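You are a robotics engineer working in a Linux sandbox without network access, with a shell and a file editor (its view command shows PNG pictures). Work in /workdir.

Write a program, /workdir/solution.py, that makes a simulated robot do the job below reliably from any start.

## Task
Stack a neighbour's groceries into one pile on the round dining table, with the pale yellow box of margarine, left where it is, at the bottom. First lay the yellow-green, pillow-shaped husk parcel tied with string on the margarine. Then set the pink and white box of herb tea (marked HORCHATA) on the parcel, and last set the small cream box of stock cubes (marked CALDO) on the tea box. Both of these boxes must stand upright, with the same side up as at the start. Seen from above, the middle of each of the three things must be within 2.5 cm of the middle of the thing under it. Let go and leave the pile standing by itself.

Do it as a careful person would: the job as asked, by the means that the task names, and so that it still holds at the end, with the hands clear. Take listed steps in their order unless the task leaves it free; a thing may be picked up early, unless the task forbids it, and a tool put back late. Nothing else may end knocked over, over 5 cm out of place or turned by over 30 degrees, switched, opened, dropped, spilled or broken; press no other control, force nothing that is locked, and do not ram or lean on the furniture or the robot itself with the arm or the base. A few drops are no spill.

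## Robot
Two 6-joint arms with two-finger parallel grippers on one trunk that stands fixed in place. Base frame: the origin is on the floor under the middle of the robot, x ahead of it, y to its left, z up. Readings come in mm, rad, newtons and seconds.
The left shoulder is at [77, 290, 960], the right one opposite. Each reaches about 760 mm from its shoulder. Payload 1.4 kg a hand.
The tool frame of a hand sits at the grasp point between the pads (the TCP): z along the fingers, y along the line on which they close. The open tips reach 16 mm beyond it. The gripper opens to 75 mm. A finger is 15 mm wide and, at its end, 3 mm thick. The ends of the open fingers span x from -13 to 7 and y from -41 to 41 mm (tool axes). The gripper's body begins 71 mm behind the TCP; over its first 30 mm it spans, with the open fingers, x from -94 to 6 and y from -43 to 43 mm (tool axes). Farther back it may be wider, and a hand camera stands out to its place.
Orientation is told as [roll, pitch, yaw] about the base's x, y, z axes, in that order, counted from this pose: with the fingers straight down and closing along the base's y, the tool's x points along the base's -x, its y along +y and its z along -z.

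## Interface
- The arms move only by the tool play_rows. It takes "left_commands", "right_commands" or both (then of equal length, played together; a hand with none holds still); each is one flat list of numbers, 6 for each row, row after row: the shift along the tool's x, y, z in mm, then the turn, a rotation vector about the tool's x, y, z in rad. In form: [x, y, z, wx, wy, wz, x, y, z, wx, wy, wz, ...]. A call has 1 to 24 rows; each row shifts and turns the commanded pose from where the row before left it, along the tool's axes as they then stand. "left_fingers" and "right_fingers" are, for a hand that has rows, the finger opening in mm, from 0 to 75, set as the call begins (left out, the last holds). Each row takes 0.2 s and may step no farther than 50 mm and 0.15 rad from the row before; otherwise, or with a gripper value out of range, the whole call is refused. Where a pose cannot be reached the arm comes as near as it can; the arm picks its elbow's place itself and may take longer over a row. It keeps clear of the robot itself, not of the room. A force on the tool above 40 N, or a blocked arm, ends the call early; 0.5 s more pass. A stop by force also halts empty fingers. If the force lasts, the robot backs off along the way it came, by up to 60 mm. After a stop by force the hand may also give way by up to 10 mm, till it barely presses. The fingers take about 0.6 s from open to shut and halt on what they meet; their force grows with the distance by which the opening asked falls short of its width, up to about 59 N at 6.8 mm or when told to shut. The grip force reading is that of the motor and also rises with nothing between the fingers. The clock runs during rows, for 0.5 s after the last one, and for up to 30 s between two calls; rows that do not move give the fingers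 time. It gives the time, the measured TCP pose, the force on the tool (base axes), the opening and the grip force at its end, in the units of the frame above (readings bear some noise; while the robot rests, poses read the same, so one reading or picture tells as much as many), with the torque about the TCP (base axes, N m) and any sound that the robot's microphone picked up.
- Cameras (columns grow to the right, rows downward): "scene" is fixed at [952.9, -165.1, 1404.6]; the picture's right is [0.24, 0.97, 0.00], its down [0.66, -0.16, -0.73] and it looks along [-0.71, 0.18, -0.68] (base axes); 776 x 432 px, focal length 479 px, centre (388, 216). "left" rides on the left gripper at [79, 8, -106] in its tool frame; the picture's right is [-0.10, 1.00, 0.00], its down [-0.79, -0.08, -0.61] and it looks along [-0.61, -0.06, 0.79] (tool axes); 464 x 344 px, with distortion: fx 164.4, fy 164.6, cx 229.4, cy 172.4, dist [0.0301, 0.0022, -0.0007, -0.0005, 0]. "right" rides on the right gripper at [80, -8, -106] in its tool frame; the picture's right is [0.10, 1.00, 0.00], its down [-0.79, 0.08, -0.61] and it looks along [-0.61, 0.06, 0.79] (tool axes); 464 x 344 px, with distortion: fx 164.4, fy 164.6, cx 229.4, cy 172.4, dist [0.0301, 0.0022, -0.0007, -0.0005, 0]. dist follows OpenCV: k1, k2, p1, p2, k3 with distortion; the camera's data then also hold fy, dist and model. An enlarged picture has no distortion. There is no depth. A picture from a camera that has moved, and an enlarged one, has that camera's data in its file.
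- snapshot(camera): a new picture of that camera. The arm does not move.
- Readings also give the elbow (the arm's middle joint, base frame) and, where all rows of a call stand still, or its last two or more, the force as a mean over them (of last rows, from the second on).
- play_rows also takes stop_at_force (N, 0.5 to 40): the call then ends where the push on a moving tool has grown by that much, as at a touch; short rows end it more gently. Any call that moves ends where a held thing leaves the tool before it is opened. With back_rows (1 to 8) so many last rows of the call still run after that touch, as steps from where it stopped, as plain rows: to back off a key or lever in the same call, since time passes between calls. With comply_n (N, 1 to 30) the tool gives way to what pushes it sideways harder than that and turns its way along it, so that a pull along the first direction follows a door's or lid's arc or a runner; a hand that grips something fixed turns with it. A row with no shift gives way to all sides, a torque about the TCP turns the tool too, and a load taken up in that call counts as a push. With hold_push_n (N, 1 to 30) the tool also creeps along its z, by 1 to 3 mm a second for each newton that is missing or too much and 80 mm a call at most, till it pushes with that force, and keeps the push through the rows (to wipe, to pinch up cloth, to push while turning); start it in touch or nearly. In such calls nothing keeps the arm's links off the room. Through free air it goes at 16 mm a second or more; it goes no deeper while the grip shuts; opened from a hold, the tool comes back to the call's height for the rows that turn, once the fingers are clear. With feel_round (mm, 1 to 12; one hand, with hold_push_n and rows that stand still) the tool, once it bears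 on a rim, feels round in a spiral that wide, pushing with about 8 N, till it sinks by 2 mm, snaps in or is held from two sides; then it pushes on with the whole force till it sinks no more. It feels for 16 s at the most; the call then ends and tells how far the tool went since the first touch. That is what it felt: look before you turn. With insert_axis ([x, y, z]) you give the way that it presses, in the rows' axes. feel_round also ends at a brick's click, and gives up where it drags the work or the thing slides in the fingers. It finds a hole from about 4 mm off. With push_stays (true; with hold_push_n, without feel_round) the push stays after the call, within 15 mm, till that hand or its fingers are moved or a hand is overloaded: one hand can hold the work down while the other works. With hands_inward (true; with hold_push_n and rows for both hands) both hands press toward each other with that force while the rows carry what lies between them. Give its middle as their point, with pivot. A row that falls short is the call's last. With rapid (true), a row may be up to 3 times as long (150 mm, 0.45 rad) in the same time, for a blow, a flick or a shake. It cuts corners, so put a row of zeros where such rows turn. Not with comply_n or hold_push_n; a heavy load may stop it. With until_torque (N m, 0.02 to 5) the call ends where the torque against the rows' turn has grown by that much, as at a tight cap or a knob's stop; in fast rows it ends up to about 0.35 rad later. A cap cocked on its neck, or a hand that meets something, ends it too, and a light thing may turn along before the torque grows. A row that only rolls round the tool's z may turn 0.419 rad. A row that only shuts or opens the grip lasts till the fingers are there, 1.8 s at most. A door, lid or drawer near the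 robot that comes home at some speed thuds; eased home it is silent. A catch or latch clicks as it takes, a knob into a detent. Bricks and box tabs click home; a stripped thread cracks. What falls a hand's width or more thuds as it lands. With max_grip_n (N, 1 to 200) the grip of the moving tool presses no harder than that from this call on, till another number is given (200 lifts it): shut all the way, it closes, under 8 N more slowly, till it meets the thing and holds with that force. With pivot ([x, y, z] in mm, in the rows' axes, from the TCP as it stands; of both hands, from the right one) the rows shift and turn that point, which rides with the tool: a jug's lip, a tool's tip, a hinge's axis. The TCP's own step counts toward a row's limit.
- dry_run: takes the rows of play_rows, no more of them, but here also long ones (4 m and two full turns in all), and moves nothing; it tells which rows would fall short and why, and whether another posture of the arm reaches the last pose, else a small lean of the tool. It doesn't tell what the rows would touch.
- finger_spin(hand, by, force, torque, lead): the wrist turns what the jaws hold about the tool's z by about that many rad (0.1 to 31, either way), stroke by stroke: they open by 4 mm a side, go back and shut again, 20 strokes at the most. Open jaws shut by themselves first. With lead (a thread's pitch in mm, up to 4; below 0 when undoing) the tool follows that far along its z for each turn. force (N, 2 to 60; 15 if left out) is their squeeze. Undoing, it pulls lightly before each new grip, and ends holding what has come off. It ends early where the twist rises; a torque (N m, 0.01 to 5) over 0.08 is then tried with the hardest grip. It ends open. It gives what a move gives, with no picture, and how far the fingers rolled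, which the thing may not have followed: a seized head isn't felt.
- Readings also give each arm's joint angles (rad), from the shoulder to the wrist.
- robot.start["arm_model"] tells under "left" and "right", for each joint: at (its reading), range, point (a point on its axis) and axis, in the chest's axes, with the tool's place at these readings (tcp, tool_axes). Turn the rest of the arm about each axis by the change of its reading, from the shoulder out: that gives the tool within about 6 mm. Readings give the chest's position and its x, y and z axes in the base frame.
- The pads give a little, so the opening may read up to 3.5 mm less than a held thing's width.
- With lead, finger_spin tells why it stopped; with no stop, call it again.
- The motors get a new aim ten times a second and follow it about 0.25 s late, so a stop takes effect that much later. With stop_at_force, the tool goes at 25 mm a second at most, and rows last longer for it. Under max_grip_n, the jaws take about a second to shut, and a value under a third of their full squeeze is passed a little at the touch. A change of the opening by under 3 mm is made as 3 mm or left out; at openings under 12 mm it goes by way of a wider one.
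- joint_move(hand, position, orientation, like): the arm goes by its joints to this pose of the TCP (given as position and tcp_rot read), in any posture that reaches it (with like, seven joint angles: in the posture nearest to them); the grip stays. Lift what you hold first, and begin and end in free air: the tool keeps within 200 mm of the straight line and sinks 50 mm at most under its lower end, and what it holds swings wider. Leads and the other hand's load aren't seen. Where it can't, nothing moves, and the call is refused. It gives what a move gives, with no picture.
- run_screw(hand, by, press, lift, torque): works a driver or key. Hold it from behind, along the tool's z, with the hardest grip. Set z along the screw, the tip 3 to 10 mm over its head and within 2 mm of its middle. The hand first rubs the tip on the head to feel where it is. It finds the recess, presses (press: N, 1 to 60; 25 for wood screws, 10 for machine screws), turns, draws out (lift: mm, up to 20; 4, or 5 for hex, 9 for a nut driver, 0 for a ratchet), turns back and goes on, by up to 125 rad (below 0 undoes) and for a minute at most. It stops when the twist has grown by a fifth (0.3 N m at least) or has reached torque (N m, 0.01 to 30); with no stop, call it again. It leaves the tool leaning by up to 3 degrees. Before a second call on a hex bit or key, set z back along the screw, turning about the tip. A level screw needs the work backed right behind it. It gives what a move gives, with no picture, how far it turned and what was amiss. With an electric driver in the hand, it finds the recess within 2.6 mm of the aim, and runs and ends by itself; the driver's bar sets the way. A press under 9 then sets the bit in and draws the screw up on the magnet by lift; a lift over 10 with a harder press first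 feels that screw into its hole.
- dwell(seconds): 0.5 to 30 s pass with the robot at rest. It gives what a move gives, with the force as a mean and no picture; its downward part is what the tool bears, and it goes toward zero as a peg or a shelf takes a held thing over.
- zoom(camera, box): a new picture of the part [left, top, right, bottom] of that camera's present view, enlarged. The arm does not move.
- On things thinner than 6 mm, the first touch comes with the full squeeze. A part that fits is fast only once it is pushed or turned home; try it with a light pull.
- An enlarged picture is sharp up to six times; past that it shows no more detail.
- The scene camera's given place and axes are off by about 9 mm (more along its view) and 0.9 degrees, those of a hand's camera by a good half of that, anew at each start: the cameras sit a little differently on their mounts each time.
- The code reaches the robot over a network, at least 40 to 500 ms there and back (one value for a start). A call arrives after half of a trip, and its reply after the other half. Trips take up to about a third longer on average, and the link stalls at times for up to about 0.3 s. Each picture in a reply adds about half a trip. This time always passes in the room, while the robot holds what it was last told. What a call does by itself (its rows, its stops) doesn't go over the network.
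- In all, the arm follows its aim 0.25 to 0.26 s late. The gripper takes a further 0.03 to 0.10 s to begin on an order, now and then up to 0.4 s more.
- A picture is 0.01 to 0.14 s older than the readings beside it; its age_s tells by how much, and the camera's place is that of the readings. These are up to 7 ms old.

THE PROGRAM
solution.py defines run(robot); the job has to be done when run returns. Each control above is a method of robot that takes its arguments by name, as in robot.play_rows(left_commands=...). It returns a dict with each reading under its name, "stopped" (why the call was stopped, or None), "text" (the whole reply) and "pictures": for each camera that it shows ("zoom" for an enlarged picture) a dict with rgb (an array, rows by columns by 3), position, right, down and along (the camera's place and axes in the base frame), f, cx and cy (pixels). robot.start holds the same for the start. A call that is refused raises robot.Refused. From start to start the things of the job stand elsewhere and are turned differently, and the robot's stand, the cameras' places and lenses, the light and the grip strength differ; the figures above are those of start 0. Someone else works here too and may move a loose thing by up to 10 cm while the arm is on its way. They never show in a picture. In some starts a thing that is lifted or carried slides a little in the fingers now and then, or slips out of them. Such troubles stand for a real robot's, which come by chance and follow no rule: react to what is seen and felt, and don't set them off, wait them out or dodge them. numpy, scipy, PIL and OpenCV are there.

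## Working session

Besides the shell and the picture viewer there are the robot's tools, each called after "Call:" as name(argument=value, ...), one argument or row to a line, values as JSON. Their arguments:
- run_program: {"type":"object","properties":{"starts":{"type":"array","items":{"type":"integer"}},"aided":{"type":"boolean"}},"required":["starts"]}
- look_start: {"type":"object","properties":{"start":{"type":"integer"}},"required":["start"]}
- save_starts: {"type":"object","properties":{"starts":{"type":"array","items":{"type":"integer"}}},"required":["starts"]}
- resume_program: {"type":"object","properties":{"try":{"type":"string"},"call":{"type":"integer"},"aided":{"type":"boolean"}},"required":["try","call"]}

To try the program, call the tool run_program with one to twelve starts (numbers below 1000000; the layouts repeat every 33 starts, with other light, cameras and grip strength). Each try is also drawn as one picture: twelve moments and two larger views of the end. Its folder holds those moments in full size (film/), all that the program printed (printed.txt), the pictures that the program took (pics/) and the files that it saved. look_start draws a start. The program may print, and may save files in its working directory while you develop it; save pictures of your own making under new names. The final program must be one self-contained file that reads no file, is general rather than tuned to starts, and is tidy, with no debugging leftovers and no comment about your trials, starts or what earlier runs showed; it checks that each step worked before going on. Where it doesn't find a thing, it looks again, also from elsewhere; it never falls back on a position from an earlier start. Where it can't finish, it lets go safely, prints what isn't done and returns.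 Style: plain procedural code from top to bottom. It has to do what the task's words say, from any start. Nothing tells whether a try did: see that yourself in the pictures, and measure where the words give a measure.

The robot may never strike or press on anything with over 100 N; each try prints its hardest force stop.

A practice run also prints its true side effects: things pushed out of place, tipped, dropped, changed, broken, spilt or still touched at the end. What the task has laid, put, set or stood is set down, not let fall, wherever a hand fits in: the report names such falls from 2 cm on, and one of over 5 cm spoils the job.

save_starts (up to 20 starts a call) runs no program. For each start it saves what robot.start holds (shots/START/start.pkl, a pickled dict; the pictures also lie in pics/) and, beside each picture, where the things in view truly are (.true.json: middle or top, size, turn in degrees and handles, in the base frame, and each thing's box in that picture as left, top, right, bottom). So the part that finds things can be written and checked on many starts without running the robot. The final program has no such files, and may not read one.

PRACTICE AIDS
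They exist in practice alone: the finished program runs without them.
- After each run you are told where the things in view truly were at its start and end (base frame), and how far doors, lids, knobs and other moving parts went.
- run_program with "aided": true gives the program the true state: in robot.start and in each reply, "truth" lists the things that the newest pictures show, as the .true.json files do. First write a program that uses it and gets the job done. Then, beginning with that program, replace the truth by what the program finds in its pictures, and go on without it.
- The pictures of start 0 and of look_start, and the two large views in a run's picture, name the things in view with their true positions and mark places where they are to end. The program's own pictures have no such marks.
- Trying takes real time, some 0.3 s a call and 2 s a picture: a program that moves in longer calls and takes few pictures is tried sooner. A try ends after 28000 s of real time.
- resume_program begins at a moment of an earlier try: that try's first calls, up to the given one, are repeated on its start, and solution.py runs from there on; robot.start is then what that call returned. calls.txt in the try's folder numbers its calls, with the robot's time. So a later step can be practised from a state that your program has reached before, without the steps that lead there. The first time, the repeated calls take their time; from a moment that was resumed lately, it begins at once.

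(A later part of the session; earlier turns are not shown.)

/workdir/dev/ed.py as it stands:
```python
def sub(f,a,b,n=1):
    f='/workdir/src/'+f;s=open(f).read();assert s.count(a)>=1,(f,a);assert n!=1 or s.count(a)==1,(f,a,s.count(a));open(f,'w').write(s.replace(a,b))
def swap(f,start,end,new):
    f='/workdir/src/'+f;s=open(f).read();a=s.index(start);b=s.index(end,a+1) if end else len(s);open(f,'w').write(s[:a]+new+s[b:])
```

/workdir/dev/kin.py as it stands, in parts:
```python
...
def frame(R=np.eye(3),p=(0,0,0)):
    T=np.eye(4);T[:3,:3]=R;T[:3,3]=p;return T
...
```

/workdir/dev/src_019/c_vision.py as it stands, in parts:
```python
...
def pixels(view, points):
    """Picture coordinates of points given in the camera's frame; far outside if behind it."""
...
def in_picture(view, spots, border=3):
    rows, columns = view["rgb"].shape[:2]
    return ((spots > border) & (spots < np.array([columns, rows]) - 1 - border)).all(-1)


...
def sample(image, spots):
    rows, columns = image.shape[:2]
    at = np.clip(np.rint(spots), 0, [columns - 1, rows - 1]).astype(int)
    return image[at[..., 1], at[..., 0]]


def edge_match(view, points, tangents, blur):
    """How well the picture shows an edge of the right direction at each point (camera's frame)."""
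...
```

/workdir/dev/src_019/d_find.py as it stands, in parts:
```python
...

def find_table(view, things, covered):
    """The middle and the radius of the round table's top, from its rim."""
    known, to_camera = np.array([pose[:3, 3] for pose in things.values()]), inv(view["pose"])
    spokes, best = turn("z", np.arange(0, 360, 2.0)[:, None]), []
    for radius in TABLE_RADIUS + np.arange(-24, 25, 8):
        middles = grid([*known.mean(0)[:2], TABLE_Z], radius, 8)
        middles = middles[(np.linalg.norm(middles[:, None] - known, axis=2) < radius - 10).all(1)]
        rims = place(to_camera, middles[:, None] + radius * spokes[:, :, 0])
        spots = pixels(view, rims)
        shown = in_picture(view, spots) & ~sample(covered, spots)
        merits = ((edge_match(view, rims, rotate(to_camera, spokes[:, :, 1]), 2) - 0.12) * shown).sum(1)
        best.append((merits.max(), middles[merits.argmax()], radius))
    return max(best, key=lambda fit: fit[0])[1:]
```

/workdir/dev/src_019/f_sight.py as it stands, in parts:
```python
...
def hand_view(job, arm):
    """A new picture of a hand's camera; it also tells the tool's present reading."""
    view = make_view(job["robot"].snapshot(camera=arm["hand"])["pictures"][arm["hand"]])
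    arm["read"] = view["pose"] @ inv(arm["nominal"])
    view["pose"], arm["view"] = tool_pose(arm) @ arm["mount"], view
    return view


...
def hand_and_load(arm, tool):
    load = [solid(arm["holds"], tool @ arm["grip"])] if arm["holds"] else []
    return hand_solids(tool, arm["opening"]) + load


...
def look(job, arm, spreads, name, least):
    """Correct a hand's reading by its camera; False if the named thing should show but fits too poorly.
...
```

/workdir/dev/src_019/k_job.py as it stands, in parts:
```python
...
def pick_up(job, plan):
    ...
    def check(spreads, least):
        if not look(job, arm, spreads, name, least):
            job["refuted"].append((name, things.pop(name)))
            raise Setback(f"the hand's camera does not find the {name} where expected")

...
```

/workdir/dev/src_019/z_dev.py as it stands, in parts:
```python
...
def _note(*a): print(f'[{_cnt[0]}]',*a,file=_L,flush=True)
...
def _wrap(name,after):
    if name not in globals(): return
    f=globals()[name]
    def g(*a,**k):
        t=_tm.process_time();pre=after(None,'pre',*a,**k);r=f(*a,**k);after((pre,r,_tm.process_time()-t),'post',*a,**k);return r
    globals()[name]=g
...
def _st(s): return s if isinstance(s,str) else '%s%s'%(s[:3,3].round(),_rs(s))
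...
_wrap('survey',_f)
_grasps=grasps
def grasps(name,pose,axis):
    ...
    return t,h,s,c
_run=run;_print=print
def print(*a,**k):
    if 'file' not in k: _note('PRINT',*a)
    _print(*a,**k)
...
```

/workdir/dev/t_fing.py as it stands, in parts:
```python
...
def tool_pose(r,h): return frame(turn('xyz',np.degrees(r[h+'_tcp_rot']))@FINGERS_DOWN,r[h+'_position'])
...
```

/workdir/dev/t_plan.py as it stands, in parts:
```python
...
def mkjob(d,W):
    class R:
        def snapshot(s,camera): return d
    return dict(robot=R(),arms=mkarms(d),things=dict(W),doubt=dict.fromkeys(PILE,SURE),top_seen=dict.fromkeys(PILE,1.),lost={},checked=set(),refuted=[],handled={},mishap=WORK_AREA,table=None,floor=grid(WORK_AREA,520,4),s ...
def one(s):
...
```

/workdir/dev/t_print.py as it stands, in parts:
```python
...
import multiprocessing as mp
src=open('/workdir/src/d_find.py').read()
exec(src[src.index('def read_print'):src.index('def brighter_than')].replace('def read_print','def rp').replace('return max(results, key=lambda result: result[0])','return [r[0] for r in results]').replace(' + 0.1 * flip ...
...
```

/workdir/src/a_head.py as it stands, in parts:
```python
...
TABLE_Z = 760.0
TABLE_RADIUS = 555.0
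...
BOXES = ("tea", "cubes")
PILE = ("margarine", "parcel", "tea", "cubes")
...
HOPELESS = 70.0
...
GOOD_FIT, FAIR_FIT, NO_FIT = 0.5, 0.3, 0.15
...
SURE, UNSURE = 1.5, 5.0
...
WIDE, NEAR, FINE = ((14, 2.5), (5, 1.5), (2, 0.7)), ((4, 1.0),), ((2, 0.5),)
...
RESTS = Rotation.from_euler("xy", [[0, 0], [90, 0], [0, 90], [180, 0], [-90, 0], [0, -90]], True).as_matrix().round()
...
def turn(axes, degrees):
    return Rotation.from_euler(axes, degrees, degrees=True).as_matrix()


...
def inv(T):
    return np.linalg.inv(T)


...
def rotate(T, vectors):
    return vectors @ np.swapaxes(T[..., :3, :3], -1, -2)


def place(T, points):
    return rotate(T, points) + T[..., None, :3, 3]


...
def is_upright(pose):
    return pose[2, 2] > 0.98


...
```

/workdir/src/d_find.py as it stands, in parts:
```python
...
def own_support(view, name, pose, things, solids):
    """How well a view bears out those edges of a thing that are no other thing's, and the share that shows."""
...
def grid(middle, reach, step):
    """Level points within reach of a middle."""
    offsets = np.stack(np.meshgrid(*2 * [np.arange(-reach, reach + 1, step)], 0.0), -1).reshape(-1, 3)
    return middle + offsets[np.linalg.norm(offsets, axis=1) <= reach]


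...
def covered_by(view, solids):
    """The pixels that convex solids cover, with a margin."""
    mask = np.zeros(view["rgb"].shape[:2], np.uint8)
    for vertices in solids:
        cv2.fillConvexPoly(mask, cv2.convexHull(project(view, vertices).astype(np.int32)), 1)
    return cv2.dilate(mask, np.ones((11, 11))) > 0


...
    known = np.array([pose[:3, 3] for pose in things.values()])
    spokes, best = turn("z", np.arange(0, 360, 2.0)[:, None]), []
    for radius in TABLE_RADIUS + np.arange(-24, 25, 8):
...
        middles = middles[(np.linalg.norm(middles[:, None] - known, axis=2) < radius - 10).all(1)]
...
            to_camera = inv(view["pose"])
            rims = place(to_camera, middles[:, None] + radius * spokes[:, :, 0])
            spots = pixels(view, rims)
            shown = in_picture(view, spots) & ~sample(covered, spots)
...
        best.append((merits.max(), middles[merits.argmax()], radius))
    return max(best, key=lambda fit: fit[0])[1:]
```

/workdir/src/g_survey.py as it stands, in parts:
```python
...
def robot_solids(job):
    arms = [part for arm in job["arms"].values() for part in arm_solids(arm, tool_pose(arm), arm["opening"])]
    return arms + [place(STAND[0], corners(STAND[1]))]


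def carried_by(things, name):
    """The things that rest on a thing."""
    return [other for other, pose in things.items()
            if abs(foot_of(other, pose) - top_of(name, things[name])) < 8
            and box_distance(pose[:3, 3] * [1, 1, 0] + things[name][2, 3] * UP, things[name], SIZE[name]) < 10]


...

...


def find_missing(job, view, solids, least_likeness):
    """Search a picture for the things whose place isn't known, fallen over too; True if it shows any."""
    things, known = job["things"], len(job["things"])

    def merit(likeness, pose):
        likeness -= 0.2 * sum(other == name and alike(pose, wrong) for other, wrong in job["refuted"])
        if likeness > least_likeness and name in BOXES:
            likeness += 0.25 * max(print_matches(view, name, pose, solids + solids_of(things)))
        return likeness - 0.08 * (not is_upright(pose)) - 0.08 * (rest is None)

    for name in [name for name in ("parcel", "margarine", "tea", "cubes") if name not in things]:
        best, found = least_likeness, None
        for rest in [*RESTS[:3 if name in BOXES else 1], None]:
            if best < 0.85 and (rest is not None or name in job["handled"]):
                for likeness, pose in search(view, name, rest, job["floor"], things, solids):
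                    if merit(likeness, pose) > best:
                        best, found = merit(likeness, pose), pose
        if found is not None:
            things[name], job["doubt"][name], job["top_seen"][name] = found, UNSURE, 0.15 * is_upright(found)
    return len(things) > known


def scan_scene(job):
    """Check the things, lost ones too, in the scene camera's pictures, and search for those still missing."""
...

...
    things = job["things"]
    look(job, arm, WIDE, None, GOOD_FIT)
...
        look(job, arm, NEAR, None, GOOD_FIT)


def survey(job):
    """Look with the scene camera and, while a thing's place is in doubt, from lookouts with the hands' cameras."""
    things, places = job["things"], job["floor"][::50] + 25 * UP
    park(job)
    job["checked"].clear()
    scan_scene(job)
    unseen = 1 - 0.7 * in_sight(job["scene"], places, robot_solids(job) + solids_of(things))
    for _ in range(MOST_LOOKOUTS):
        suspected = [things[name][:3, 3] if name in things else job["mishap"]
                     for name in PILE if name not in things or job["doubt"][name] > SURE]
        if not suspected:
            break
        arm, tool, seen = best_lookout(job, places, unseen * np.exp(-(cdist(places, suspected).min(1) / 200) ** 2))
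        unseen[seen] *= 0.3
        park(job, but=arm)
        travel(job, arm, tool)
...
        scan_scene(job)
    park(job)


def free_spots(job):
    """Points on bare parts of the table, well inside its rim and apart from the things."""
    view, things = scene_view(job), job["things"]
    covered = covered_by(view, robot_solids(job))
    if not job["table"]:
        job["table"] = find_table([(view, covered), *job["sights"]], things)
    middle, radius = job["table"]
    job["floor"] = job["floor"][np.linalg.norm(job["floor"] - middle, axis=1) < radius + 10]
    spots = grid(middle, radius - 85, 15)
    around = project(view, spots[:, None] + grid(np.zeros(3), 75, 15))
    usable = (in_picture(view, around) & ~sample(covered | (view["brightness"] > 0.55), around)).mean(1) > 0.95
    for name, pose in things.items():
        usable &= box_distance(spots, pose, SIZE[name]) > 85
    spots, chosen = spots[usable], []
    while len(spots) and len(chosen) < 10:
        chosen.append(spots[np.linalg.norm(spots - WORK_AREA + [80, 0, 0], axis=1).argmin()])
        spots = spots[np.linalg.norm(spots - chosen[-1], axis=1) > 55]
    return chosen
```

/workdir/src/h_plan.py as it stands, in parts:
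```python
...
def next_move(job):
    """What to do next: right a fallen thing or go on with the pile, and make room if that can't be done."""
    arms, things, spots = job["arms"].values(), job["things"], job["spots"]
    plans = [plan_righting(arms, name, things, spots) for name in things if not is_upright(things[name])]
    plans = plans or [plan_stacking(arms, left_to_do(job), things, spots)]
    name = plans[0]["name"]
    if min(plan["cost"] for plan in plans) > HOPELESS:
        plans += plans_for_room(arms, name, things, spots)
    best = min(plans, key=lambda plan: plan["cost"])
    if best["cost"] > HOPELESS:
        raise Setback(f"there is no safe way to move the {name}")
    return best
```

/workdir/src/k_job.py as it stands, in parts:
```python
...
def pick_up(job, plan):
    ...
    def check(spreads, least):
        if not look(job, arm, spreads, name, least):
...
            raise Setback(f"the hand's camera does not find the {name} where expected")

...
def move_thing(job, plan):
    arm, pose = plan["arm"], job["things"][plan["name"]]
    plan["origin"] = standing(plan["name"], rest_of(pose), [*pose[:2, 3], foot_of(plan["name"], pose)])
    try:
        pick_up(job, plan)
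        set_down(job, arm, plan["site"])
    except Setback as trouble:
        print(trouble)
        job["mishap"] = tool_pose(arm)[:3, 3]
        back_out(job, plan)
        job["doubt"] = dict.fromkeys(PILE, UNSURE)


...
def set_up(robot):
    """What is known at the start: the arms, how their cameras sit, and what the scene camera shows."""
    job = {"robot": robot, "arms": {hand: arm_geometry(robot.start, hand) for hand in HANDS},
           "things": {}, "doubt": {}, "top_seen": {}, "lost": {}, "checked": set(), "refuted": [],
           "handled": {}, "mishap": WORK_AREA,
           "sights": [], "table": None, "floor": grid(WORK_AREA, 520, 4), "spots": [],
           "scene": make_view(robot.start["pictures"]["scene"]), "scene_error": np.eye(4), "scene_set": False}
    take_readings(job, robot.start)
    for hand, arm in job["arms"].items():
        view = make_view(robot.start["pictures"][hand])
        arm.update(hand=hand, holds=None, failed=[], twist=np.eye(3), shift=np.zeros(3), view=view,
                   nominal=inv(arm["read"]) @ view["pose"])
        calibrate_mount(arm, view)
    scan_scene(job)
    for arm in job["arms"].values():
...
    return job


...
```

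```bash
cd /workdir/dev; python - <<'E'
from ed import *
swap('d_find.py','def find_table(',None,'''def find_table(sights, things):
    """The middle and the radius of the round table's top, from its rim; a sight is a view and its covered pixels."""
    known = np.array([pose[:3, 3] for pose in things.values()])
    spokes, best = turn("z", np.arange(0, 360, 2.0)[:, None]), []
    for radius in TABLE_RADIUS + np.arange(-24, 25, 8):
        middles, merits = grid([*known.mean(0)[:2], TABLE_Z], radius, 8), 0
        middles = middles[(np.linalg.norm(middles[:, None] - known, axis=2) < radius - 10).all(1)]
        for view, covered in sights:
            to_camera = inv(view["pose"])
            rims = place(to_camera, middles[:, None] + radius * spokes[:, :, 0])
            spots = pixels(view, rims)
            shown = in_picture(view, spots) & ~sample(covered, spots)
            merits += ((edge_match(view, rims, rotate(to_camera, spokes[:, :, 1]), 2) - 0.12) * shown).sum(1)
        best.append((merits.max(), middles[merits.argmax()], radius))
    return max(best, key=lambda fit: fit[0])[1:]
''')
sub('g_survey.py','''find_table(view, things, covered)''','''find_table([(view, covered), *job["sights"]], things)''')
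sub('g_survey.py','''def survey(job):''','''def look_round(job, arm):
    """With a hand's camera, strike off the things that plainly aren't there, and search for those missing."""
    things = job["things"]
    look(job, arm, WIDE, None, GOOD_FIT)
    view, solids = hand_view(job, arm), hand_and_load(arm, tool_pose(arm))
    fits = {name: own_support(view, name, pose, things, solids) for name, pose in things.items()}
    if any(support > GOOD_FIT for support, _ in fits.values()):
        job["sights"].append((view, covered_by(view, solids)))
        for name, (support, share) in fits.items():
            if share > 0.6 and support < 0.2 and not carried_by(things, name):
                strike_off(job, name)
    if find_missing(job, view, solids, 0.55):
        look(job, arm, NEAR, None, GOOD_FIT)


def survey(job):''')
sub('g_survey.py','''        look(job, arm, WIDE, None, GOOD_FIT)
        if find_missing(job, hand_view(job, arm), hand_and_load(arm, tool_pose(arm)), 0.55):
            look(job, arm, NEAR, None, GOOD_FIT)
        scan_scene(job)
''','''        look_round(job, arm)
        scan_scene(job)
''')
sub('g_survey.py','''def find_missing(job, view, solids, least_likeness):''','''def strike_off(job, name):
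    """Forget where a thing was thought to be, and distrust that place in later searches."""
    job["refuted"].append((name, job["things"].pop(name)))
    job["lost"].pop(name, None)


def find_missing(job, view, solids, least_likeness):''')
sub('k_job.py','''            job["refuted"].append((name, things.pop(name)))
''','''            strike_off(job, name)
''')
sub('k_job.py','''"table": None, ''','''"sights": [], "table": None, ''')
sub('k_job.py','''    scan_scene(job)
    return job
''','''    scan_scene(job)
    for arm in job["arms"].values():
        look_round(job, arm)
    return job
''')
E
grep -n '"lost"' ../src/*.py
```

```text
../src/g_survey.py:69:            job["lost"][name] = things.pop(name)
../src/g_survey.py:75:    job["lost"].pop(name, None)
../src/g_survey.py:111:    recalled = {name: pose for name, pose in job["lost"].items() if name not in things}
../src/k_job.py:158:           "things": {}, "doubt": {}, "top_seen": {}, "lost": {}, "checked": set(), "refuted": [],
```

```bash
cd /workdir/dev; export OMP_NUM_THREADS=1; python - <<'E'
from ed import *
sub('g_survey.py','''        best, found = least_likeness, None
        for rest in [*RESTS[:3 if name in BOXES else 1], None]:
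            if best < 0.85 and (rest is not None or name in job["handled"]):
''','''        best, found = least_likeness, None
        for rest in [*RESTS[:3 if name in BOXES and job["begun"] else 1], None]:
            if best < 0.85 and (rest is not None or name in job["handled"]):
''')
sub('g_survey.py','''            things[name], job["doubt"][name], job["top_seen"][name] = found, UNSURE, 0.15 * is_upright(found)
''','''            things[name], job["doubt"][name] = found, UNSURE
            job["top_seen"][name] = 0.15 * is_upright(found) if job["begun"] else np.inf
''')
sub('k_job.py','''"handled": {}, ''','''"begun": False, "handled": {}, ''')
sub('k_job.py','''    arm, pose = plan["arm"], job["things"][plan["name"]]
''','''    arm, pose, job["begun"] = plan["arm"], job["things"][plan["name"]], True
''')
sub('h_plan.py','''    if best["cost"] > HOPELESS:
        raise''','''    if best["cost"] > HOPELESS:
        strike_off(job, name)
        raise''')
E
sed -i 's/handled={},/handled={},begun=False,sights=[],/' t_plan.py t_survey.py
cat > t_round.py <<'E'
from lib import *
import multiprocessing as mp
D=pickle.load(open('views.pkl','rb'))
def one(k):
    d=D[k];st=d['start']
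    class R:
        start=st
        def snapshot(s,camera): return st
    g=globals();sc=g['scan_scene'];lr=g['look_round'];import lib
    lib.scan_scene=lambda job:None;lib.look_round=lambda job,arm:None
    job=set_up(R());lib.look_round=lr
    E=inv(d['err']);W={n:frame(P[:3,:3],P[:3,3]) for n,P in d['W'].items()}
    # believed poses: as an uncalibrated scene camera would place them
    v=job['scene'];eye=v['pose'][:3,3]
    for n,P in W.items():
        q=(E@P)[:3,3];P[:3,3]=eye+(q-eye)*(P[2,3]-eye[2])/(q[2]-eye[2])
    job['things'].update(W);job['doubt']=dict.fromkeys(PILE,SURE);job['top_seen']=dict.fromkeys(PILE,np.inf)
    lib.find_missing=lambda *a:False
    o=f"{d['s']%33:2d} {d['s']:3d} "
    for arm in job['arms'].values():
        look_round(job,arm);S=hand_and_load(arm,tool_pose(arm))
        o+=arm['hand'][0]+': '+' '.join('%s%.2f/%.1f'%(n[0],*own_support(arm['view'],n,P,W,S)) for n,P in W.items())+' | '
    c,Rr=find_table([(v,covered_by(v,robot_solids(job))),*job['sights']],W)
    return o+f"n{len(job['sights'])} {c[:2].round()} R{Rr:.0f} "+' '.join('STRUCK '+n for n,_ in job['refuted'])
if __name__=='__main__':
    ks=[k for k in range(len(D)) if len(sys.argv)<2 or str(D[k]['s']) in sys.argv[1:]]
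    for r in mp.Pool(2).imap(one,sorted(ks,key=lambda k:D[k]['s']%33)): print(r,flush=True)
E
time python t_round.py 27 93 0 83
```

```text
 0   0 l: p0.89/0.4 m0.52/0.2 t0.88/1.0 c0.67/0.9 | r: p0.00/0.0 m0.71/0.5 t0.75/0.6 c0.58/0.3 | n2 [799. 229.] R555 
17  83 l: p0.85/1.0 m0.83/0.6 t0.82/0.6 c0.46/0.5 | r: p0.78/1.0 m0.80/1.0 t-0.02/0.1 c0.73/0.8 | n2 [ 819. -102.] R539 
27  27 l: p0.73/0.0 m0.94/0.8 t0.86/1.0 c0.83/1.0 | r: p0.93/1.0 m0.86/1.0 t0.81/1.0 c0.67/1.0 | n2 [ 638. -317.] R563 
27  93 l: p0.80/0.0 m0.89/0.8 t0.83/1.0 c0.82/1.0 | r: p0.93/1.0 m0.86/1.0 t0.78/0.4 c0.74/1.0 | n2 [ 599. -332.] R555 
real	0m37.436s
user	1m1.438s
sys	0m4.901s
```

```bash
cd /workdir/dev; export OMP_NUM_THREADS=1; time python t_round.py > round.txt; cat round.txt
```

```text
 0   0 l: p0.89/0.4 m0.52/0.2 t0.88/1.0 c0.67/0.9 | r: p0.00/0.0 m0.71/0.5 t0.75/0.6 c0.58/0.3 | n2 [799. 229.] R555 
 0  33 l: p0.83/0.6 m0.88/0.4 t0.87/0.9 c0.79/0.0 | r: p0.00/0.0 m0.77/0.6 t0.78/0.7 c0.48/0.6 | n2 [781. 232.] R563 
 0  66 l: p0.89/0.8 m0.86/0.5 t0.88/0.9 c0.45/0.0 | r: p0.00/0.0 m0.78/0.6 t0.77/0.8 c0.58/0.5 | n2 [786. 233.] R547 
 1  34 l: p0.85/0.4 m0.91/0.6 t0.96/1.0 c0.85/1.0 | r: p0.00/0.0 m0.75/1.0 t0.00/0.0 c0.62/0.7 | n2 [659. 183.] R539 
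 1  67 l: p0.82/0.0 m0.82/0.6 t0.87/1.0 c0.76/1.0 | r: p0.00/0.0 m0.82/1.0 t0.00/0.0 c0.60/0.9 | n2 [698. 191.] R547 
 2  35 l: p0.86/0.8 m0.00/0.0 t0.88/1.0 c0.74/0.7 | r: p0.00/0.0 m0.85/0.5 t0.00/0.0 c0.54/1.0 | n2 [771. 196.] R547 
 2  68 l: p0.88/1.0 m0.00/0.0 t0.91/1.0 c0.49/0.3 | r: p0.00/0.0 m0.25/0.3 t0.00/0.0 c0.22/1.0 | n1 [723. 221.] R547 
 3   3 l: p0.88/0.8 m0.80/0.4 t0.86/1.0 c0.75/0.7 | r: p0.89/0.8 m0.88/1.0 t0.00/0.0 c0.56/0.5 | n2 [779. 285.] R563 
 3  36 l: p0.53/0.0 m0.44/0.3 t0.88/1.0 c0.60/1.0 | r: p0.74/0.6 m0.78/1.0 t0.00/0.0 c0.32/0.5 | n2 [775. 254.] R547 
 3  69 l: p0.85/0.0 m0.80/0.3 t0.90/1.0 c0.61/1.0 | r: p0.83/1.0 m0.81/1.0 t0.00/0.0 c0.51/0.3 | n2 [735. 267.] R547 
 4  37 l: p0.00/0.0 m0.85/0.4 t0.95/1.0 c0.78/1.0 | r: p0.00/0.0 m0.59/1.0 t0.00/0.0 c0.67/0.3 | n2 [784. 302.] R571 
 4  70 l: p0.83/0.0 m0.87/0.5 t0.96/1.0 c0.82/1.0 | r: p0.76/0.0 m0.78/1.0 t0.00/0.0 c0.69/0.3 | n2 [757. 282.] R555 
 5  38 l: p0.86/0.5 m0.60/0.2 t0.87/1.0 c0.72/0.7 | r: p0.34/0.0 m0.75/1.0 t0.00/0.0 c0.51/0.7 | n2 [721. 176.] R571 
 5  71 l: p0.85/0.7 m0.65/0.0 t0.88/1.0 c0.75/0.7 | r: p0.00/0.0 m0.78/1.0 t0.00/0.0 c0.63/0.8 | n2 [748. 171.] R563 
 6  39 l: p0.90/1.0 m0.86/0.4 t0.91/1.0 c0.51/0.0 | r: p0.00/0.0 m0.79/1.0 t0.00/0.0 c0.62/0.7 | n2 [747. 264.] R555 
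 6  72 l: p0.88/1.0 m0.85/0.4 t0.95/1.0 c0.64/0.0 | r: p0.00/0.0 m0.82/1.0 t0.00/0.0 c0.69/0.8 | n2 [739. 275.] R555 
 8  41 l: p0.90/1.0 m0.88/0.6 t0.95/1.0 c0.80/0.5 | r: p0.00/0.0 m0.78/1.0 t0.00/0.0 c0.61/0.8 | n2 [703. 145.] R539 
 8  74 l: p0.84/0.7 m0.85/0.5 t0.96/1.0 c0.84/0.7 | r: p0.00/0.0 m0.82/1.0 t0.00/0.0 c0.56/1.0 | n2 [708. 159.] R539 
 9  42 l: p0.90/1.0 m0.83/0.4 t0.94/1.0 c0.78/0.8 | r: p0.85/1.0 m0.79/0.9 t0.00/0.0 c0.18/0.2 | n2 [741. 257.] R547 
 9  75 l: p0.91/1.0 m0.85/0.2 t0.94/1.0 c0.79/0.7 | r: p0.85/1.0 m0.76/1.0 t0.00/0.0 c0.42/0.3 | n2 [781. 300.] R571 
10  43 l: p0.89/1.0 m0.91/0.7 t0.97/0.7 c0.89/1.0 | r: p0.63/0.4 m0.81/1.0 t0.00/0.0 c0.00/0.0 | n2 [673. 280.] R547 
10  76 l: p0.91/1.0 m0.88/0.8 t0.92/1.0 c0.85/1.0 | r: p0.85/0.4 m0.82/1.0 t0.00/0.0 c0.00/0.0 | n2 [734. 279.] R571 
11  44 l: p0.00/0.0 m0.72/0.3 t0.90/1.0 c0.72/1.0 | r: p0.84/0.7 m0.85/0.3 t0.88/0.9 c0.68/0.6 | n2 [749. 212.] R555 
11  77 l: p0.00/0.0 m0.44/0.4 t0.93/1.0 c0.61/1.0 | r: p0.00/0.0 m0.76/1.0 t0.00/0.0 c0.50/0.9 | n2 [725. 249.] R571 
12  12 l: p0.89/1.0 m0.89/0.9 t0.90/1.0 c0.79/0.7 | r: p0.40/0.0 m0.72/1.0 t0.69/0.5 c0.49/1.0 | n2 [759. 204.] R547 
12  45 l: p0.91/1.0 m0.88/0.9 t0.90/1.0 c0.68/0.6 | r: p0.00/0.0 m0.76/1.0 t0.64/0.3 c0.36/0.9 | n2 [759. 216.] R555 
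12  78 l: p0.91/1.0 m0.90/0.9 t0.92/1.0 c0.68/0.6 | r: p0.00/0.0 m0.72/1.0 t0.73/0.2 c0.65/0.7 | n2 [773. 218.] R571 
13  46 l: p0.91/1.0 m0.81/0.4 t0.95/1.0 c0.81/1.0 | r: p0.00/0.0 m0.83/0.8 t0.00/0.0 c0.65/0.4 | n2 [774. 210.] R571 
14  14 l: p0.83/0.0 m0.83/0.5 t0.96/1.0 c0.00/0.0 | r: p0.80/0.4 m0.80/1.0 t0.00/0.0 c0.44/0.5 | n2 [734. 202.] R555 
14  47 l: p0.83/0.3 m0.83/0.6 t0.94/1.0 c0.67/0.0 | r: p0.76/0.5 m0.82/1.0 t0.00/0.0 c0.53/0.7 | n2 [742. 207.] R555 
15  15 l: p0.91/0.5 m0.85/1.0 t0.96/1.0 c0.71/0.6 | r: p0.00/0.0 m0.83/1.0 t0.00/0.0 c0.51/0.7 | n2 [707. 196.] R563 
15  48 l: p0.88/0.7 m0.90/1.0 t0.96/1.0 c0.58/0.3 | r: p0.00/0.0 m0.83/1.0 t0.00/0.0 c0.51/0.7 | n2 [689. 196.] R547 
16  49 l: p0.91/1.0 m0.87/0.7 t0.94/0.9 c0.87/0.7 | r: p0.00/0.0 m0.62/1.0 t0.00/0.0 c0.00/0.0 | n2 [693. 211.] R531 
17  17 l: p0.88/1.0 m0.81/0.7 t0.81/0.6 c0.30/0.4 | r: p0.85/1.0 m0.80/1.0 t0.81/1.0 c0.17/0.5 | n2 [ 815. -102.] R555 
17  50 l: p0.88/0.6 m0.80/1.0 t0.90/0.7 c0.00/0.0 | r: p0.78/1.0 m0.82/1.0 t0.82/1.0 c0.19/0.4 | n2 [ 824. -117.] R555 
17  83 l: p0.85/1.0 m0.83/0.6 t0.82/0.6 c0.46/0.5 | r: p0.78/1.0 m0.80/1.0 t-0.02/0.1 c0.73/0.8 | n2 [ 819. -102.] R539 
17 116 l: p0.85/0.5 m0.85/1.0 t0.86/0.7 c0.38/0.0 | r: p0.89/1.0 m0.87/1.0 t0.78/1.0 c0.12/0.5 | n2 [825. -96.] R547 
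18  18 l: p0.89/1.0 m0.89/1.0 t0.91/1.0 c0.85/1.0 | r: p0.88/0.6 m0.76/1.0 t0.00/0.0 c0.00/0.0 | n2 [745. 260.] R571 
18  51 l: p0.84/1.0 m0.87/0.8 t0.92/1.0 c0.86/1.0 | r: p0.64/0.4 m0.70/1.0 t0.00/0.0 c0.00/0.0 | n2 [737. 231.] R547 
19  19 l: p0.86/0.6 m0.80/0.5 t0.90/1.0 c0.83/0.9 | r: p0.87/1.0 m0.68/1.0 t0.00/0.0 c0.34/0.6 | n2 [700. 274.] R555 
19  52 l: p0.86/0.9 m0.80/0.6 t0.97/1.0 c0.78/0.8 | r: p0.89/1.0 m0.67/1.0 t0.00/0.0 c0.50/0.5 | n2 [676. 249.] R547 
20  53 l: p0.77/1.0 m0.78/0.6 t0.96/0.7 c0.81/1.0 | r: p0.00/0.0 m0.82/1.0 t0.00/0.0 c0.69/0.8 | n2 [753. 256.] R579 
21  54 l: p0.59/0.0 m0.00/0.0 t0.87/1.0 c0.81/0.9 | r: p0.00/0.0 m0.84/0.3 t0.00/0.0 c0.57/0.8 | n2 [804. 201.] R555 
22  22 l: p0.88/1.0 m0.90/0.9 t0.75/0.7 c0.79/0.3 | r: p0.85/0.0 m0.82/0.5 t0.00/0.0 c0.65/1.0 | n2 [750. 267.] R571 
22  55 l: p0.86/1.0 m0.70/1.0 t0.94/0.9 c0.76/0.7 | r: p0.68/0.0 m0.82/0.8 t0.74/0.8 c0.68/0.9 | n2 [754. 258.] R579 
23  23 l: p0.84/0.4 m0.84/0.7 t0.93/1.0 c0.79/0.9 | r: p0.83/1.0 m0.72/0.9 t0.00/0.0 c0.00/0.0 | n2 [677. 227.] R539 
24  24 l: p0.90/1.0 m0.81/0.3 t0.88/1.0 c0.78/1.0 | r: p0.00/0.0 m0.81/1.0 t0.00/0.0 c0.00/0.0 | n2 [734. 257.] R579 
24  57 l: p0.88/1.0 m0.79/0.7 t0.95/0.7 c0.82/1.0 | r: p0.00/0.0 m0.72/1.0 t0.00/0.0 c0.00/0.0 | n2 [754. 265.] R571 
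25  25 l: p0.00/0.0 m0.00/0.0 t0.87/1.0 c0.66/0.8 | r: p0.00/0.0 m0.17/0.0 t0.00/0.0 c0.66/0.8 | n2 [805. 223.] R547 
25  58 l: p0.00/0.0 m0.62/0.2 t0.86/0.9 c0.77/1.0 | r: p0.00/0.0 m0.72/0.2 t0.00/0.0 c0.75/1.0 | n2 [805. 251.] R563 
25  91 l: p0.86/0.5 m0.91/0.4 t0.91/1.0 c0.87/0.7 | r: p0.00/0.0 m0.76/0.3 t0.00/0.0 c0.69/1.0 | n2 [797. 255.] R563 
26  26 l: p0.87/1.0 m0.73/0.9 t0.95/1.0 c0.61/1.0 | r: p0.00/0.0 m0.73/1.0 t0.00/0.0 c0.67/0.6 | n2 [731. 257.] R571 
26  59 l: p0.79/1.0 m0.73/0.9 t0.94/0.8 c0.62/1.0 | r: p0.00/0.0 m0.67/1.0 t0.00/0.0 c0.64/0.5 | n2 [759. 293.] R579 
26  92 l: p0.88/1.0 m0.90/0.6 t0.94/1.0 c0.80/1.0 | r: p0.62/0.0 m0.76/1.0 t0.00/0.0 c0.81/0.8 | n2 [720. 265.] R563 
27  27 l: p0.73/0.0 m0.94/0.8 t0.86/1.0 c0.83/1.0 | r: p0.93/1.0 m0.86/1.0 t0.81/1.0 c0.67/1.0 | n2 [ 638. -317.] R563 
27  93 l: p0.80/0.0 m0.89/0.8 t0.83/1.0 c0.82/1.0 | r: p0.93/1.0 m0.86/1.0 t0.78/0.4 c0.74/1.0 | n2 [ 599. -332.] R555 
28  61 l: p0.90/0.4 m0.75/0.4 t0.92/1.0 c0.78/1.0 | r: p0.00/0.0 m0.81/1.0 t0.00/0.0 c0.00/0.0 | n2 [734. 310.] R555 
28  94 l: p0.83/0.6 m0.76/0.5 t0.92/1.0 c0.77/1.0 | r: p0.00/0.0 m0.77/1.0 t0.00/0.0 c0.00/0.0 | n2 [754. 326.] R555 
29  29 l: p0.89/0.9 m0.89/1.0 t0.94/0.7 c0.81/0.7 | r: p0.88/1.0 m0.63/0.3 t0.00/0.0 c0.65/1.0 | n2 [674. 284.] R563 
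29  62 l: p0.88/0.9 m0.86/1.0 t0.88/0.8 c0.78/1.0 | r: p0.85/1.0 m0.44/0.1 t0.00/0.0 c0.63/1.0 | n2 [699. 281.] R563 
29  95 l: p0.87/0.9 m0.89/1.0 t0.92/0.9 c0.81/1.0 | r: p0.89/1.0 m0.74/0.2 t0.00/0.0 c0.56/1.0 | n2 [693. 277.] R571 
30  96 l: p0.90/1.0 m0.91/0.7 t0.96/0.7 c0.89/1.0 | r: p0.00/0.0 m0.73/0.7 t0.00/0.0 c0.00/0.0 | n2 [686. 250.] R547 
31  64 l: p0.88/1.0 m0.82/0.3 t0.95/1.0 c0.69/0.8 | r: p0.72/1.0 m0.78/0.9 t0.00/0.0 c0.40/0.0 | n2 [709. 296.] R547 
32  65 l: p0.62/0.5 m0.79/0.9 t0.95/0.9 c0.81/0.7 | r: p0.80/0.5 m0.83/1.0 t0.00/0.0 c0.48/0.3 | n2 [727. 299.] R579 
real	8m27.110s
user	15m39.141s
sys	0m54.173s
```

```bash
cd /workdir; python - <<'E'
import sys;sys.path.insert(0,'dev')
from ed import *
sub('g_survey.py','< radius + 10]','< radius + 20]')
swap('z_dev.py','_grasps=grasps','_run=run','''def _f(x,w,job,name):
    if w=='pre': _note('STRIKE',name,_st(job['things'][name]))
_wrap('strike_off',_f)
def _f(x,w,*a):
    if w=='post': _note('table',x[1])
_wrap('find_table',_f)
''')
E
./build.sh; awk 'length>120' src/[a-y]*.py
```

```text
1594 solution.py
```

Call:
run_program(
  starts=[93,126,159,49,62,97,98,99,100,101,102,103],
  aided=true,
)

```text
start 93: the program ran to its end; ended at 328 s after 135 calls; force stops 0; side effects: none; picture: runs/020_start93/film.png
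truly, at the start (base frame, mm): humita in its husk middle [235.0, -385.0, 774.0], turned -90.0 degrees; box of margarine middle [277.0, -303.0, 782.0], turned -168.0 degrees; box of herb tea middle [282.0, 38.0, 795.0], turned -90.0 degrees; box of stock cubes middle [292.0, -197.0, 785.0], turned -90.0 degrees; tin of tuna middle [507.0, -475.0, 855.0], turned -98.0 degrees; tin of tuna middle [507.0, -475.0, 817.0], turned -71.0 degrees; tin of tuna middle [507.0, -475.0, 779.0], turned -90.0 degrees; hardboard table mat middle [633.0, -278.0, 762.0], turned -52.0 degrees
truly, at the end (base frame, mm): humita in its husk middle [277.0, -300.0, 819.0], turned -79.0 degrees; box of margarine middle [276.0, -300.0, 782.0], turned -171.0 degrees; box of herb tea middle [277.0, -303.0, 868.0], turned -169.0 degrees; box of stock cubes middle [280.0, -307.0, 928.0], turned -69.0 degrees; tin of tuna middle [507.0, -475.0, 855.0], turned -98.0 degrees; tin of tuna middle [507.0, -475.0, 817.0], turned -71.0 degrees; tin of tuna middle [507.0, -475.0, 779.0], turned -90.0 degrees
The pile stands.

start 126: the program ran to its end; ended at 368 s after 186 calls; force stops 0; side effects: tuna was pushed out of place; picture: runs/020_start126/film.png
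truly, at the start (base frame, mm): humita in its husk middle [235.0, -385.0, 774.0], turned -90.0 degrees; box of margarine middle [277.0, -303.0, 782.0], turned -168.0 degrees; box of herb tea middle [282.0, 38.0, 795.0], turned -90.0 degrees; box of stock cubes middle [292.0, -197.0, 785.0], turned -90.0 degrees; tin of tuna middle [507.0, -475.0, 855.0], turned -98.0 degrees; tin of tuna middle [507.0, -475.0, 817.0], turned -71.0 degrees; tin of tuna middle [507.0, -475.0, 779.0], turned -90.0 degrees; hardboard table mat middle [633.0, -278.0, 762.0], turned -52.0 degrees
truly, at the end (base frame, mm): humita in its husk middle [277.0, -297.0, 819.0], turned -79.0 degrees; box of margarine middle [276.0, -299.0, 782.0], turned -172.0 degrees; box of herb tea middle [277.0, -298.0, 868.0], turned -170.0 degrees; box of stock cubes middle [277.0, -298.0, 928.0], turned -170.0 degrees; tin of tuna middle [531.0, -559.0, 855.0], turned -103.0 degrees; tin of tuna middle [528.0, -544.0, 817.0], turned -75.0 degrees; tin of tuna middle [528.0, -543.0, 779.0], turned -94.0 degrees
the right arm did not get where it should
the right arm did not get where it should
the right arm did not get where it should
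The pile stands.

start 159: the program ran to its end; ended at 390 s after 151 calls; force stops 0; side effects: none; picture: runs/020_start159/film.png
truly, at the start (base frame, mm): humita in its husk middle [235.0, -385.0, 774.0], turned -90.0 degrees; box of margarine middle [277.0, -303.0, 782.0], turned -168.0 degrees; box of herb tea middle [282.0, 38.0, 795.0], turned -90.0 degrees; box of stock cubes middle [292.0, -197.0, 785.0], turned -90.0 degrees; tin of tuna middle [507.0, -475.0, 855.0], turned -98.0 degrees; tin of tuna middle [507.0, -475.0, 817.0], turned -71.0 degrees; tin of tuna middle [507.0, -475.0, 779.0], turned -90.0 degrees; hardboard table mat middle [633.0, -278.0, 762.0], turned -52.0 degrees
truly, at the end (base frame, mm): humita in its husk middle [278.0, -300.0, 819.0], turned -80.0 degrees; box of margarine middle [276.0, -300.0, 782.0], turned -171.0 degrees; box of herb tea middle [278.0, -301.0, 868.0], turned -170.0 degrees; box of stock cubes middle [277.0, -300.0, 928.0], turned -170.0 degrees; tin of tuna middle [507.0, -475.0, 855.0], turned -98.0 degrees; tin of tuna middle [507.0, -475.0, 817.0], turned -71.0 degrees; tin of tuna middle [507.0, -475.0, 779.0], turned -90.0 degrees
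solution.py:1553: RuntimeWarning: invalid value encountered in arccos
  def _pl(p): return (p['name'],p['arm']['hand'],'to',_st(p['site']),'cost%.1f'%p['cost'],'tilt%.0f'%(np.degrees(np.arccos(-(p['goal']@p['hold'])[2,2]))*np.sign(-(p['goal']@p['hold'])[2,0])),'w%.0f'%width_in(p['name'],inv(p['hold'])),p['hold'][:3,3],p['opening'],'yaw%.0f'%_yaw(p['goal']),'LEAN%.0f'%np.linalg.norm(step_of(inv(p['grasp'])@p['hold'])[3:]))
The pile stands.

start 49: the program ran to its end; ended at 658 s after 261 calls; force stops 0; side effects: none; picture: runs/020_start49/film.png
truly, at the start (base frame, mm): humita in its husk middle [537.0, -215.0, 774.0], turned -45.0 degrees; box of margarine middle [462.0, -13.0, 782.0], turned -103.0 degrees; box of herb tea middle [285.0, 189.0, 795.0], turned -45.0 degrees; box of stock cubes middle [366.0, 116.0, 785.0], turned -45.0 degrees; hardboard table mat middle [715.0, 251.0, 762.0], turned -7.0 degrees
truly, at the end (base frame, mm): humita in its husk middle [467.0, -12.0, 819.0], turned -13.0 degrees; box of margarine middle [464.0, -13.0, 782.0], turned -102.0 degrees; box of herb tea middle [466.0, -8.0, 868.0], turned -84.0 degrees; box of stock cubes middle [467.0, -10.0, 928.0], turned -104.0 degrees
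the cubes slipped out of the fingers
The pile stands.

start 62: the program ran to its end; ended at 2622 s after 510 calls; force stops 0; side effects: horchata tipped; horchata was dropped, not set down; picture: runs/020_start62/film.png
truly, at the start (base frame, mm): humita in its husk middle [494.0, -61.0, 774.0], turned -45.0 degrees; box of margarine middle [339.0, 94.0, 782.0], turned 29.0 degrees; box of herb tea middle [235.0, 218.0, 795.0], turned -45.0 degrees; box of stock cubes middle [464.0, 45.0, 785.0], turned -45.0 degrees; hardboard table mat middle [680.0, 286.0, 762.0], turned -7.0 degrees
truly, at the end (base frame, mm): humita in its husk middle [337.0, 96.0, 819.0], turned -62.0 degrees; box of margarine middle [339.0, 94.0, 782.0], turned 29.0 degrees; box of herb tea middle [379.0, 35.0, 816.0], turned 29.0 degrees; box of stock cubes middle [375.0, -25.0, 785.0], turned -150.0 degrees
the tea slipped out of the fingers
the hand's camera does not find the tea where expected
not found: margarine, parcel
the hand's camera does not find the cubes where expected
the hand's camera does not find the cubes where expected
the hand's camera does not find the cubes where expected
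the hand's camera does not find the cubes where expected
the hand's camera does not find the tea where expected
the hand's camera does not find the tea where expected
not found: margarine
not found: margarine
the hand's camera does not find the cubes where expected
not found: cubes
Not done: setting the parcel on the margarine.
Not done: setting the tea on the parcel.
Not done: setting the cubes on the tea.

start 97: the program ran to its end; ended at 271 s after 123 calls; force stops 0; side effects: none; picture: runs/020_start97/film.png
truly, at the start (base frame, mm): humita in its husk middle [443.0, -87.0, 774.0], turned -45.0 degrees; box of margarine middle [518.0, 31.0, 782.0], turned -124.0 degrees; box of herb tea middle [297.0, 238.0, 795.0], turned -45.0 degrees; box of stock cubes middle [443.0, 172.0, 785.0], turned -45.0 degrees; hardboard table mat middle [715.0, 322.0, 762.0], turned -7.0 degrees
truly, at the end (base frame, mm): humita in its husk middle [518.0, 32.0, 819.0], turned -44.0 degrees; box of margarine middle [518.0, 31.0, 782.0], turned -124.0 degrees; box of herb tea middle [516.0, 27.0, 868.0], turned 16.0 degrees; box of stock cubes middle [512.0, 27.0, 928.0], turned 5.0 degrees
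The pile stands.

start 98: the program ran to its end; ended at 286 s after 143 calls; force stops 0; side effects: none; picture: runs/020_start98/film.png
truly, at the start (base frame, mm): humita in its husk middle [569.0, -71.0, 774.0], turned -45.0 degrees; box of margarine middle [465.0, -27.0, 782.0], turned 74.0 degrees; box of herb tea middle [256.0, 270.0, 795.0], turned -45.0 degrees; box of stock cubes middle [438.0, 101.0, 785.0], turned -45.0 degrees; hardboard table mat middle [680.0, 286.0, 762.0], turned -7.0 degrees
truly, at the end (base frame, mm): humita in its husk middle [472.0, -27.0, 819.0], turned -16.0 degrees; box of margarine middle [465.0, -27.0, 782.0], turned 74.0 degrees; box of herb tea middle [481.0, -16.0, 868.0], turned 83.0 degrees; box of stock cubes middle [484.0, -11.0, 928.0], turned -77.0 degrees
the hand's camera does not find the parcel where expected
The pile stands.

start 99: the program ran to its end; ended at 387 s after 190 calls; force stops 0; side effects: none; picture: runs/020_start99/film.png
truly, at the start (base frame, mm): humita in its husk middle [576.0, -172.0, 774.0], turned -45.0 degrees; box of margarine middle [516.0, -21.0, 782.0], turned -45.0 degrees; box of herb tea middle [412.0, 117.0, 795.0], turned -45.0 degrees; box of stock cubes middle [545.0, 38.0, 785.0], turned -45.0 degrees
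truly, at the end (base frame, mm): box of margarine middle [516.0, -21.0, 782.0], turned -45.0 degrees; box of herb tea middle [516.0, -18.0, 868.0], turned -35.0 degrees; box of stock cubes middle [514.0, -17.0, 928.0], turned 145.0 degrees
the parcel slipped out of the fingers
The pile stands.

start 100: the program ran to its end; ended at 314 s after 139 calls; force stops 0; side effects: none; picture: runs/020_start100/film.png
truly, at the start (base frame, mm): humita in its husk middle [569.0, -190.0, 774.0], turned -45.0 degrees; box of margarine middle [447.0, -69.0, 782.0], turned -140.0 degrees; box of herb tea middle [272.0, 130.0, 795.0], turned -45.0 degrees; box of stock cubes middle [406.0, 42.0, 785.0], turned -45.0 degrees
truly, at the end (base frame, mm): humita in its husk middle [447.0, -69.0, 819.0], turned -50.0 degrees; box of margarine middle [447.0, -69.0, 782.0], turned -140.0 degrees; box of herb tea middle [444.0, -67.0, 868.0], turned -20.0 degrees; box of stock cubes middle [440.0, -69.0, 928.0], turned -20.0 degrees
the hand's camera does not find the tea where expected
The pile stands.

start 101: the program ran to its end; ended at 411 s after 158 calls; force stops 0; side effects: none; picture: runs/020_start101/film.png
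truly, at the start (base frame, mm): humita in its husk middle [576.0, -218.0, 774.0], turned -45.0 degrees; box of margarine middle [589.0, -91.0, 782.0], turned -50.0 degrees; box of herb tea middle [363.0, 148.0, 795.0], turned -45.0 degrees; box of stock cubes middle [532.0, 17.0, 785.0], turned -45.0 degrees
truly, at the end (base frame, mm): humita in its husk middle [592.0, -88.0, 819.0], turned -100.0 degrees; box of margarine middle [589.0, -91.0, 782.0], turned -50.0 degrees; box of herb tea middle [590.0, -85.0, 868.0], turned -30.0 degrees; box of stock cubes middle [588.0, -83.0, 928.0], turned 170.0 degrees
The pile stands.

start 102: the program ran to its end; ended at 262 s after 118 calls; force stops 0; side effects: none; picture: runs/020_start102/film.png
truly, at the start (base frame, mm): humita in its husk middle [558.0, -109.0, 774.0], turned -45.0 degrees; box of margarine middle [520.0, 19.0, 782.0], turned -35.0 degrees; box of herb tea middle [334.0, 217.0, 795.0], turned -45.0 degrees; box of stock cubes middle [457.0, 146.0, 785.0], turned -45.0 degrees
truly, at the end (base frame, mm): humita in its husk middle [520.0, 20.0, 819.0], turned -94.0 degrees; box of margarine middle [520.0, 18.0, 782.0], turned -34.0 degrees; box of herb tea middle [519.0, 20.0, 868.0], turned -4.0 degrees; box of stock cubes middle [518.0, 19.0, 928.0], turned -3.0 degrees
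The pile stands.

start 103: the program ran to its end; ended at 388 s after 164 calls; force stops 0; side effects: none; picture: runs/020_start103/film.png
truly, at the start (base frame, mm): humita in its husk middle [620.0, -56.0, 774.0], turned -45.0 degrees; box of margarine middle [497.0, 32.0, 782.0], turned 48.0 degrees; box of herb tea middle [300.0, 195.0, 795.0], turned -45.0 degrees; box of stock cubes middle [421.0, 178.0, 785.0], turned -45.0 degrees
truly, at the end (base frame, mm): humita in its husk middle [497.0, 33.0, 819.0], turned -41.0 degrees; box of margarine middle [497.0, 32.0, 782.0], turned 48.0 degrees; box of herb tea middle [500.0, 31.0, 868.0], turned 19.0 degrees; box of stock cubes middle [497.0, 30.0, 928.0], turned 8.0 degrees
the parcel slipped out of the fingers
the hand's camera does not find the parcel where expected
The pile stands.
```

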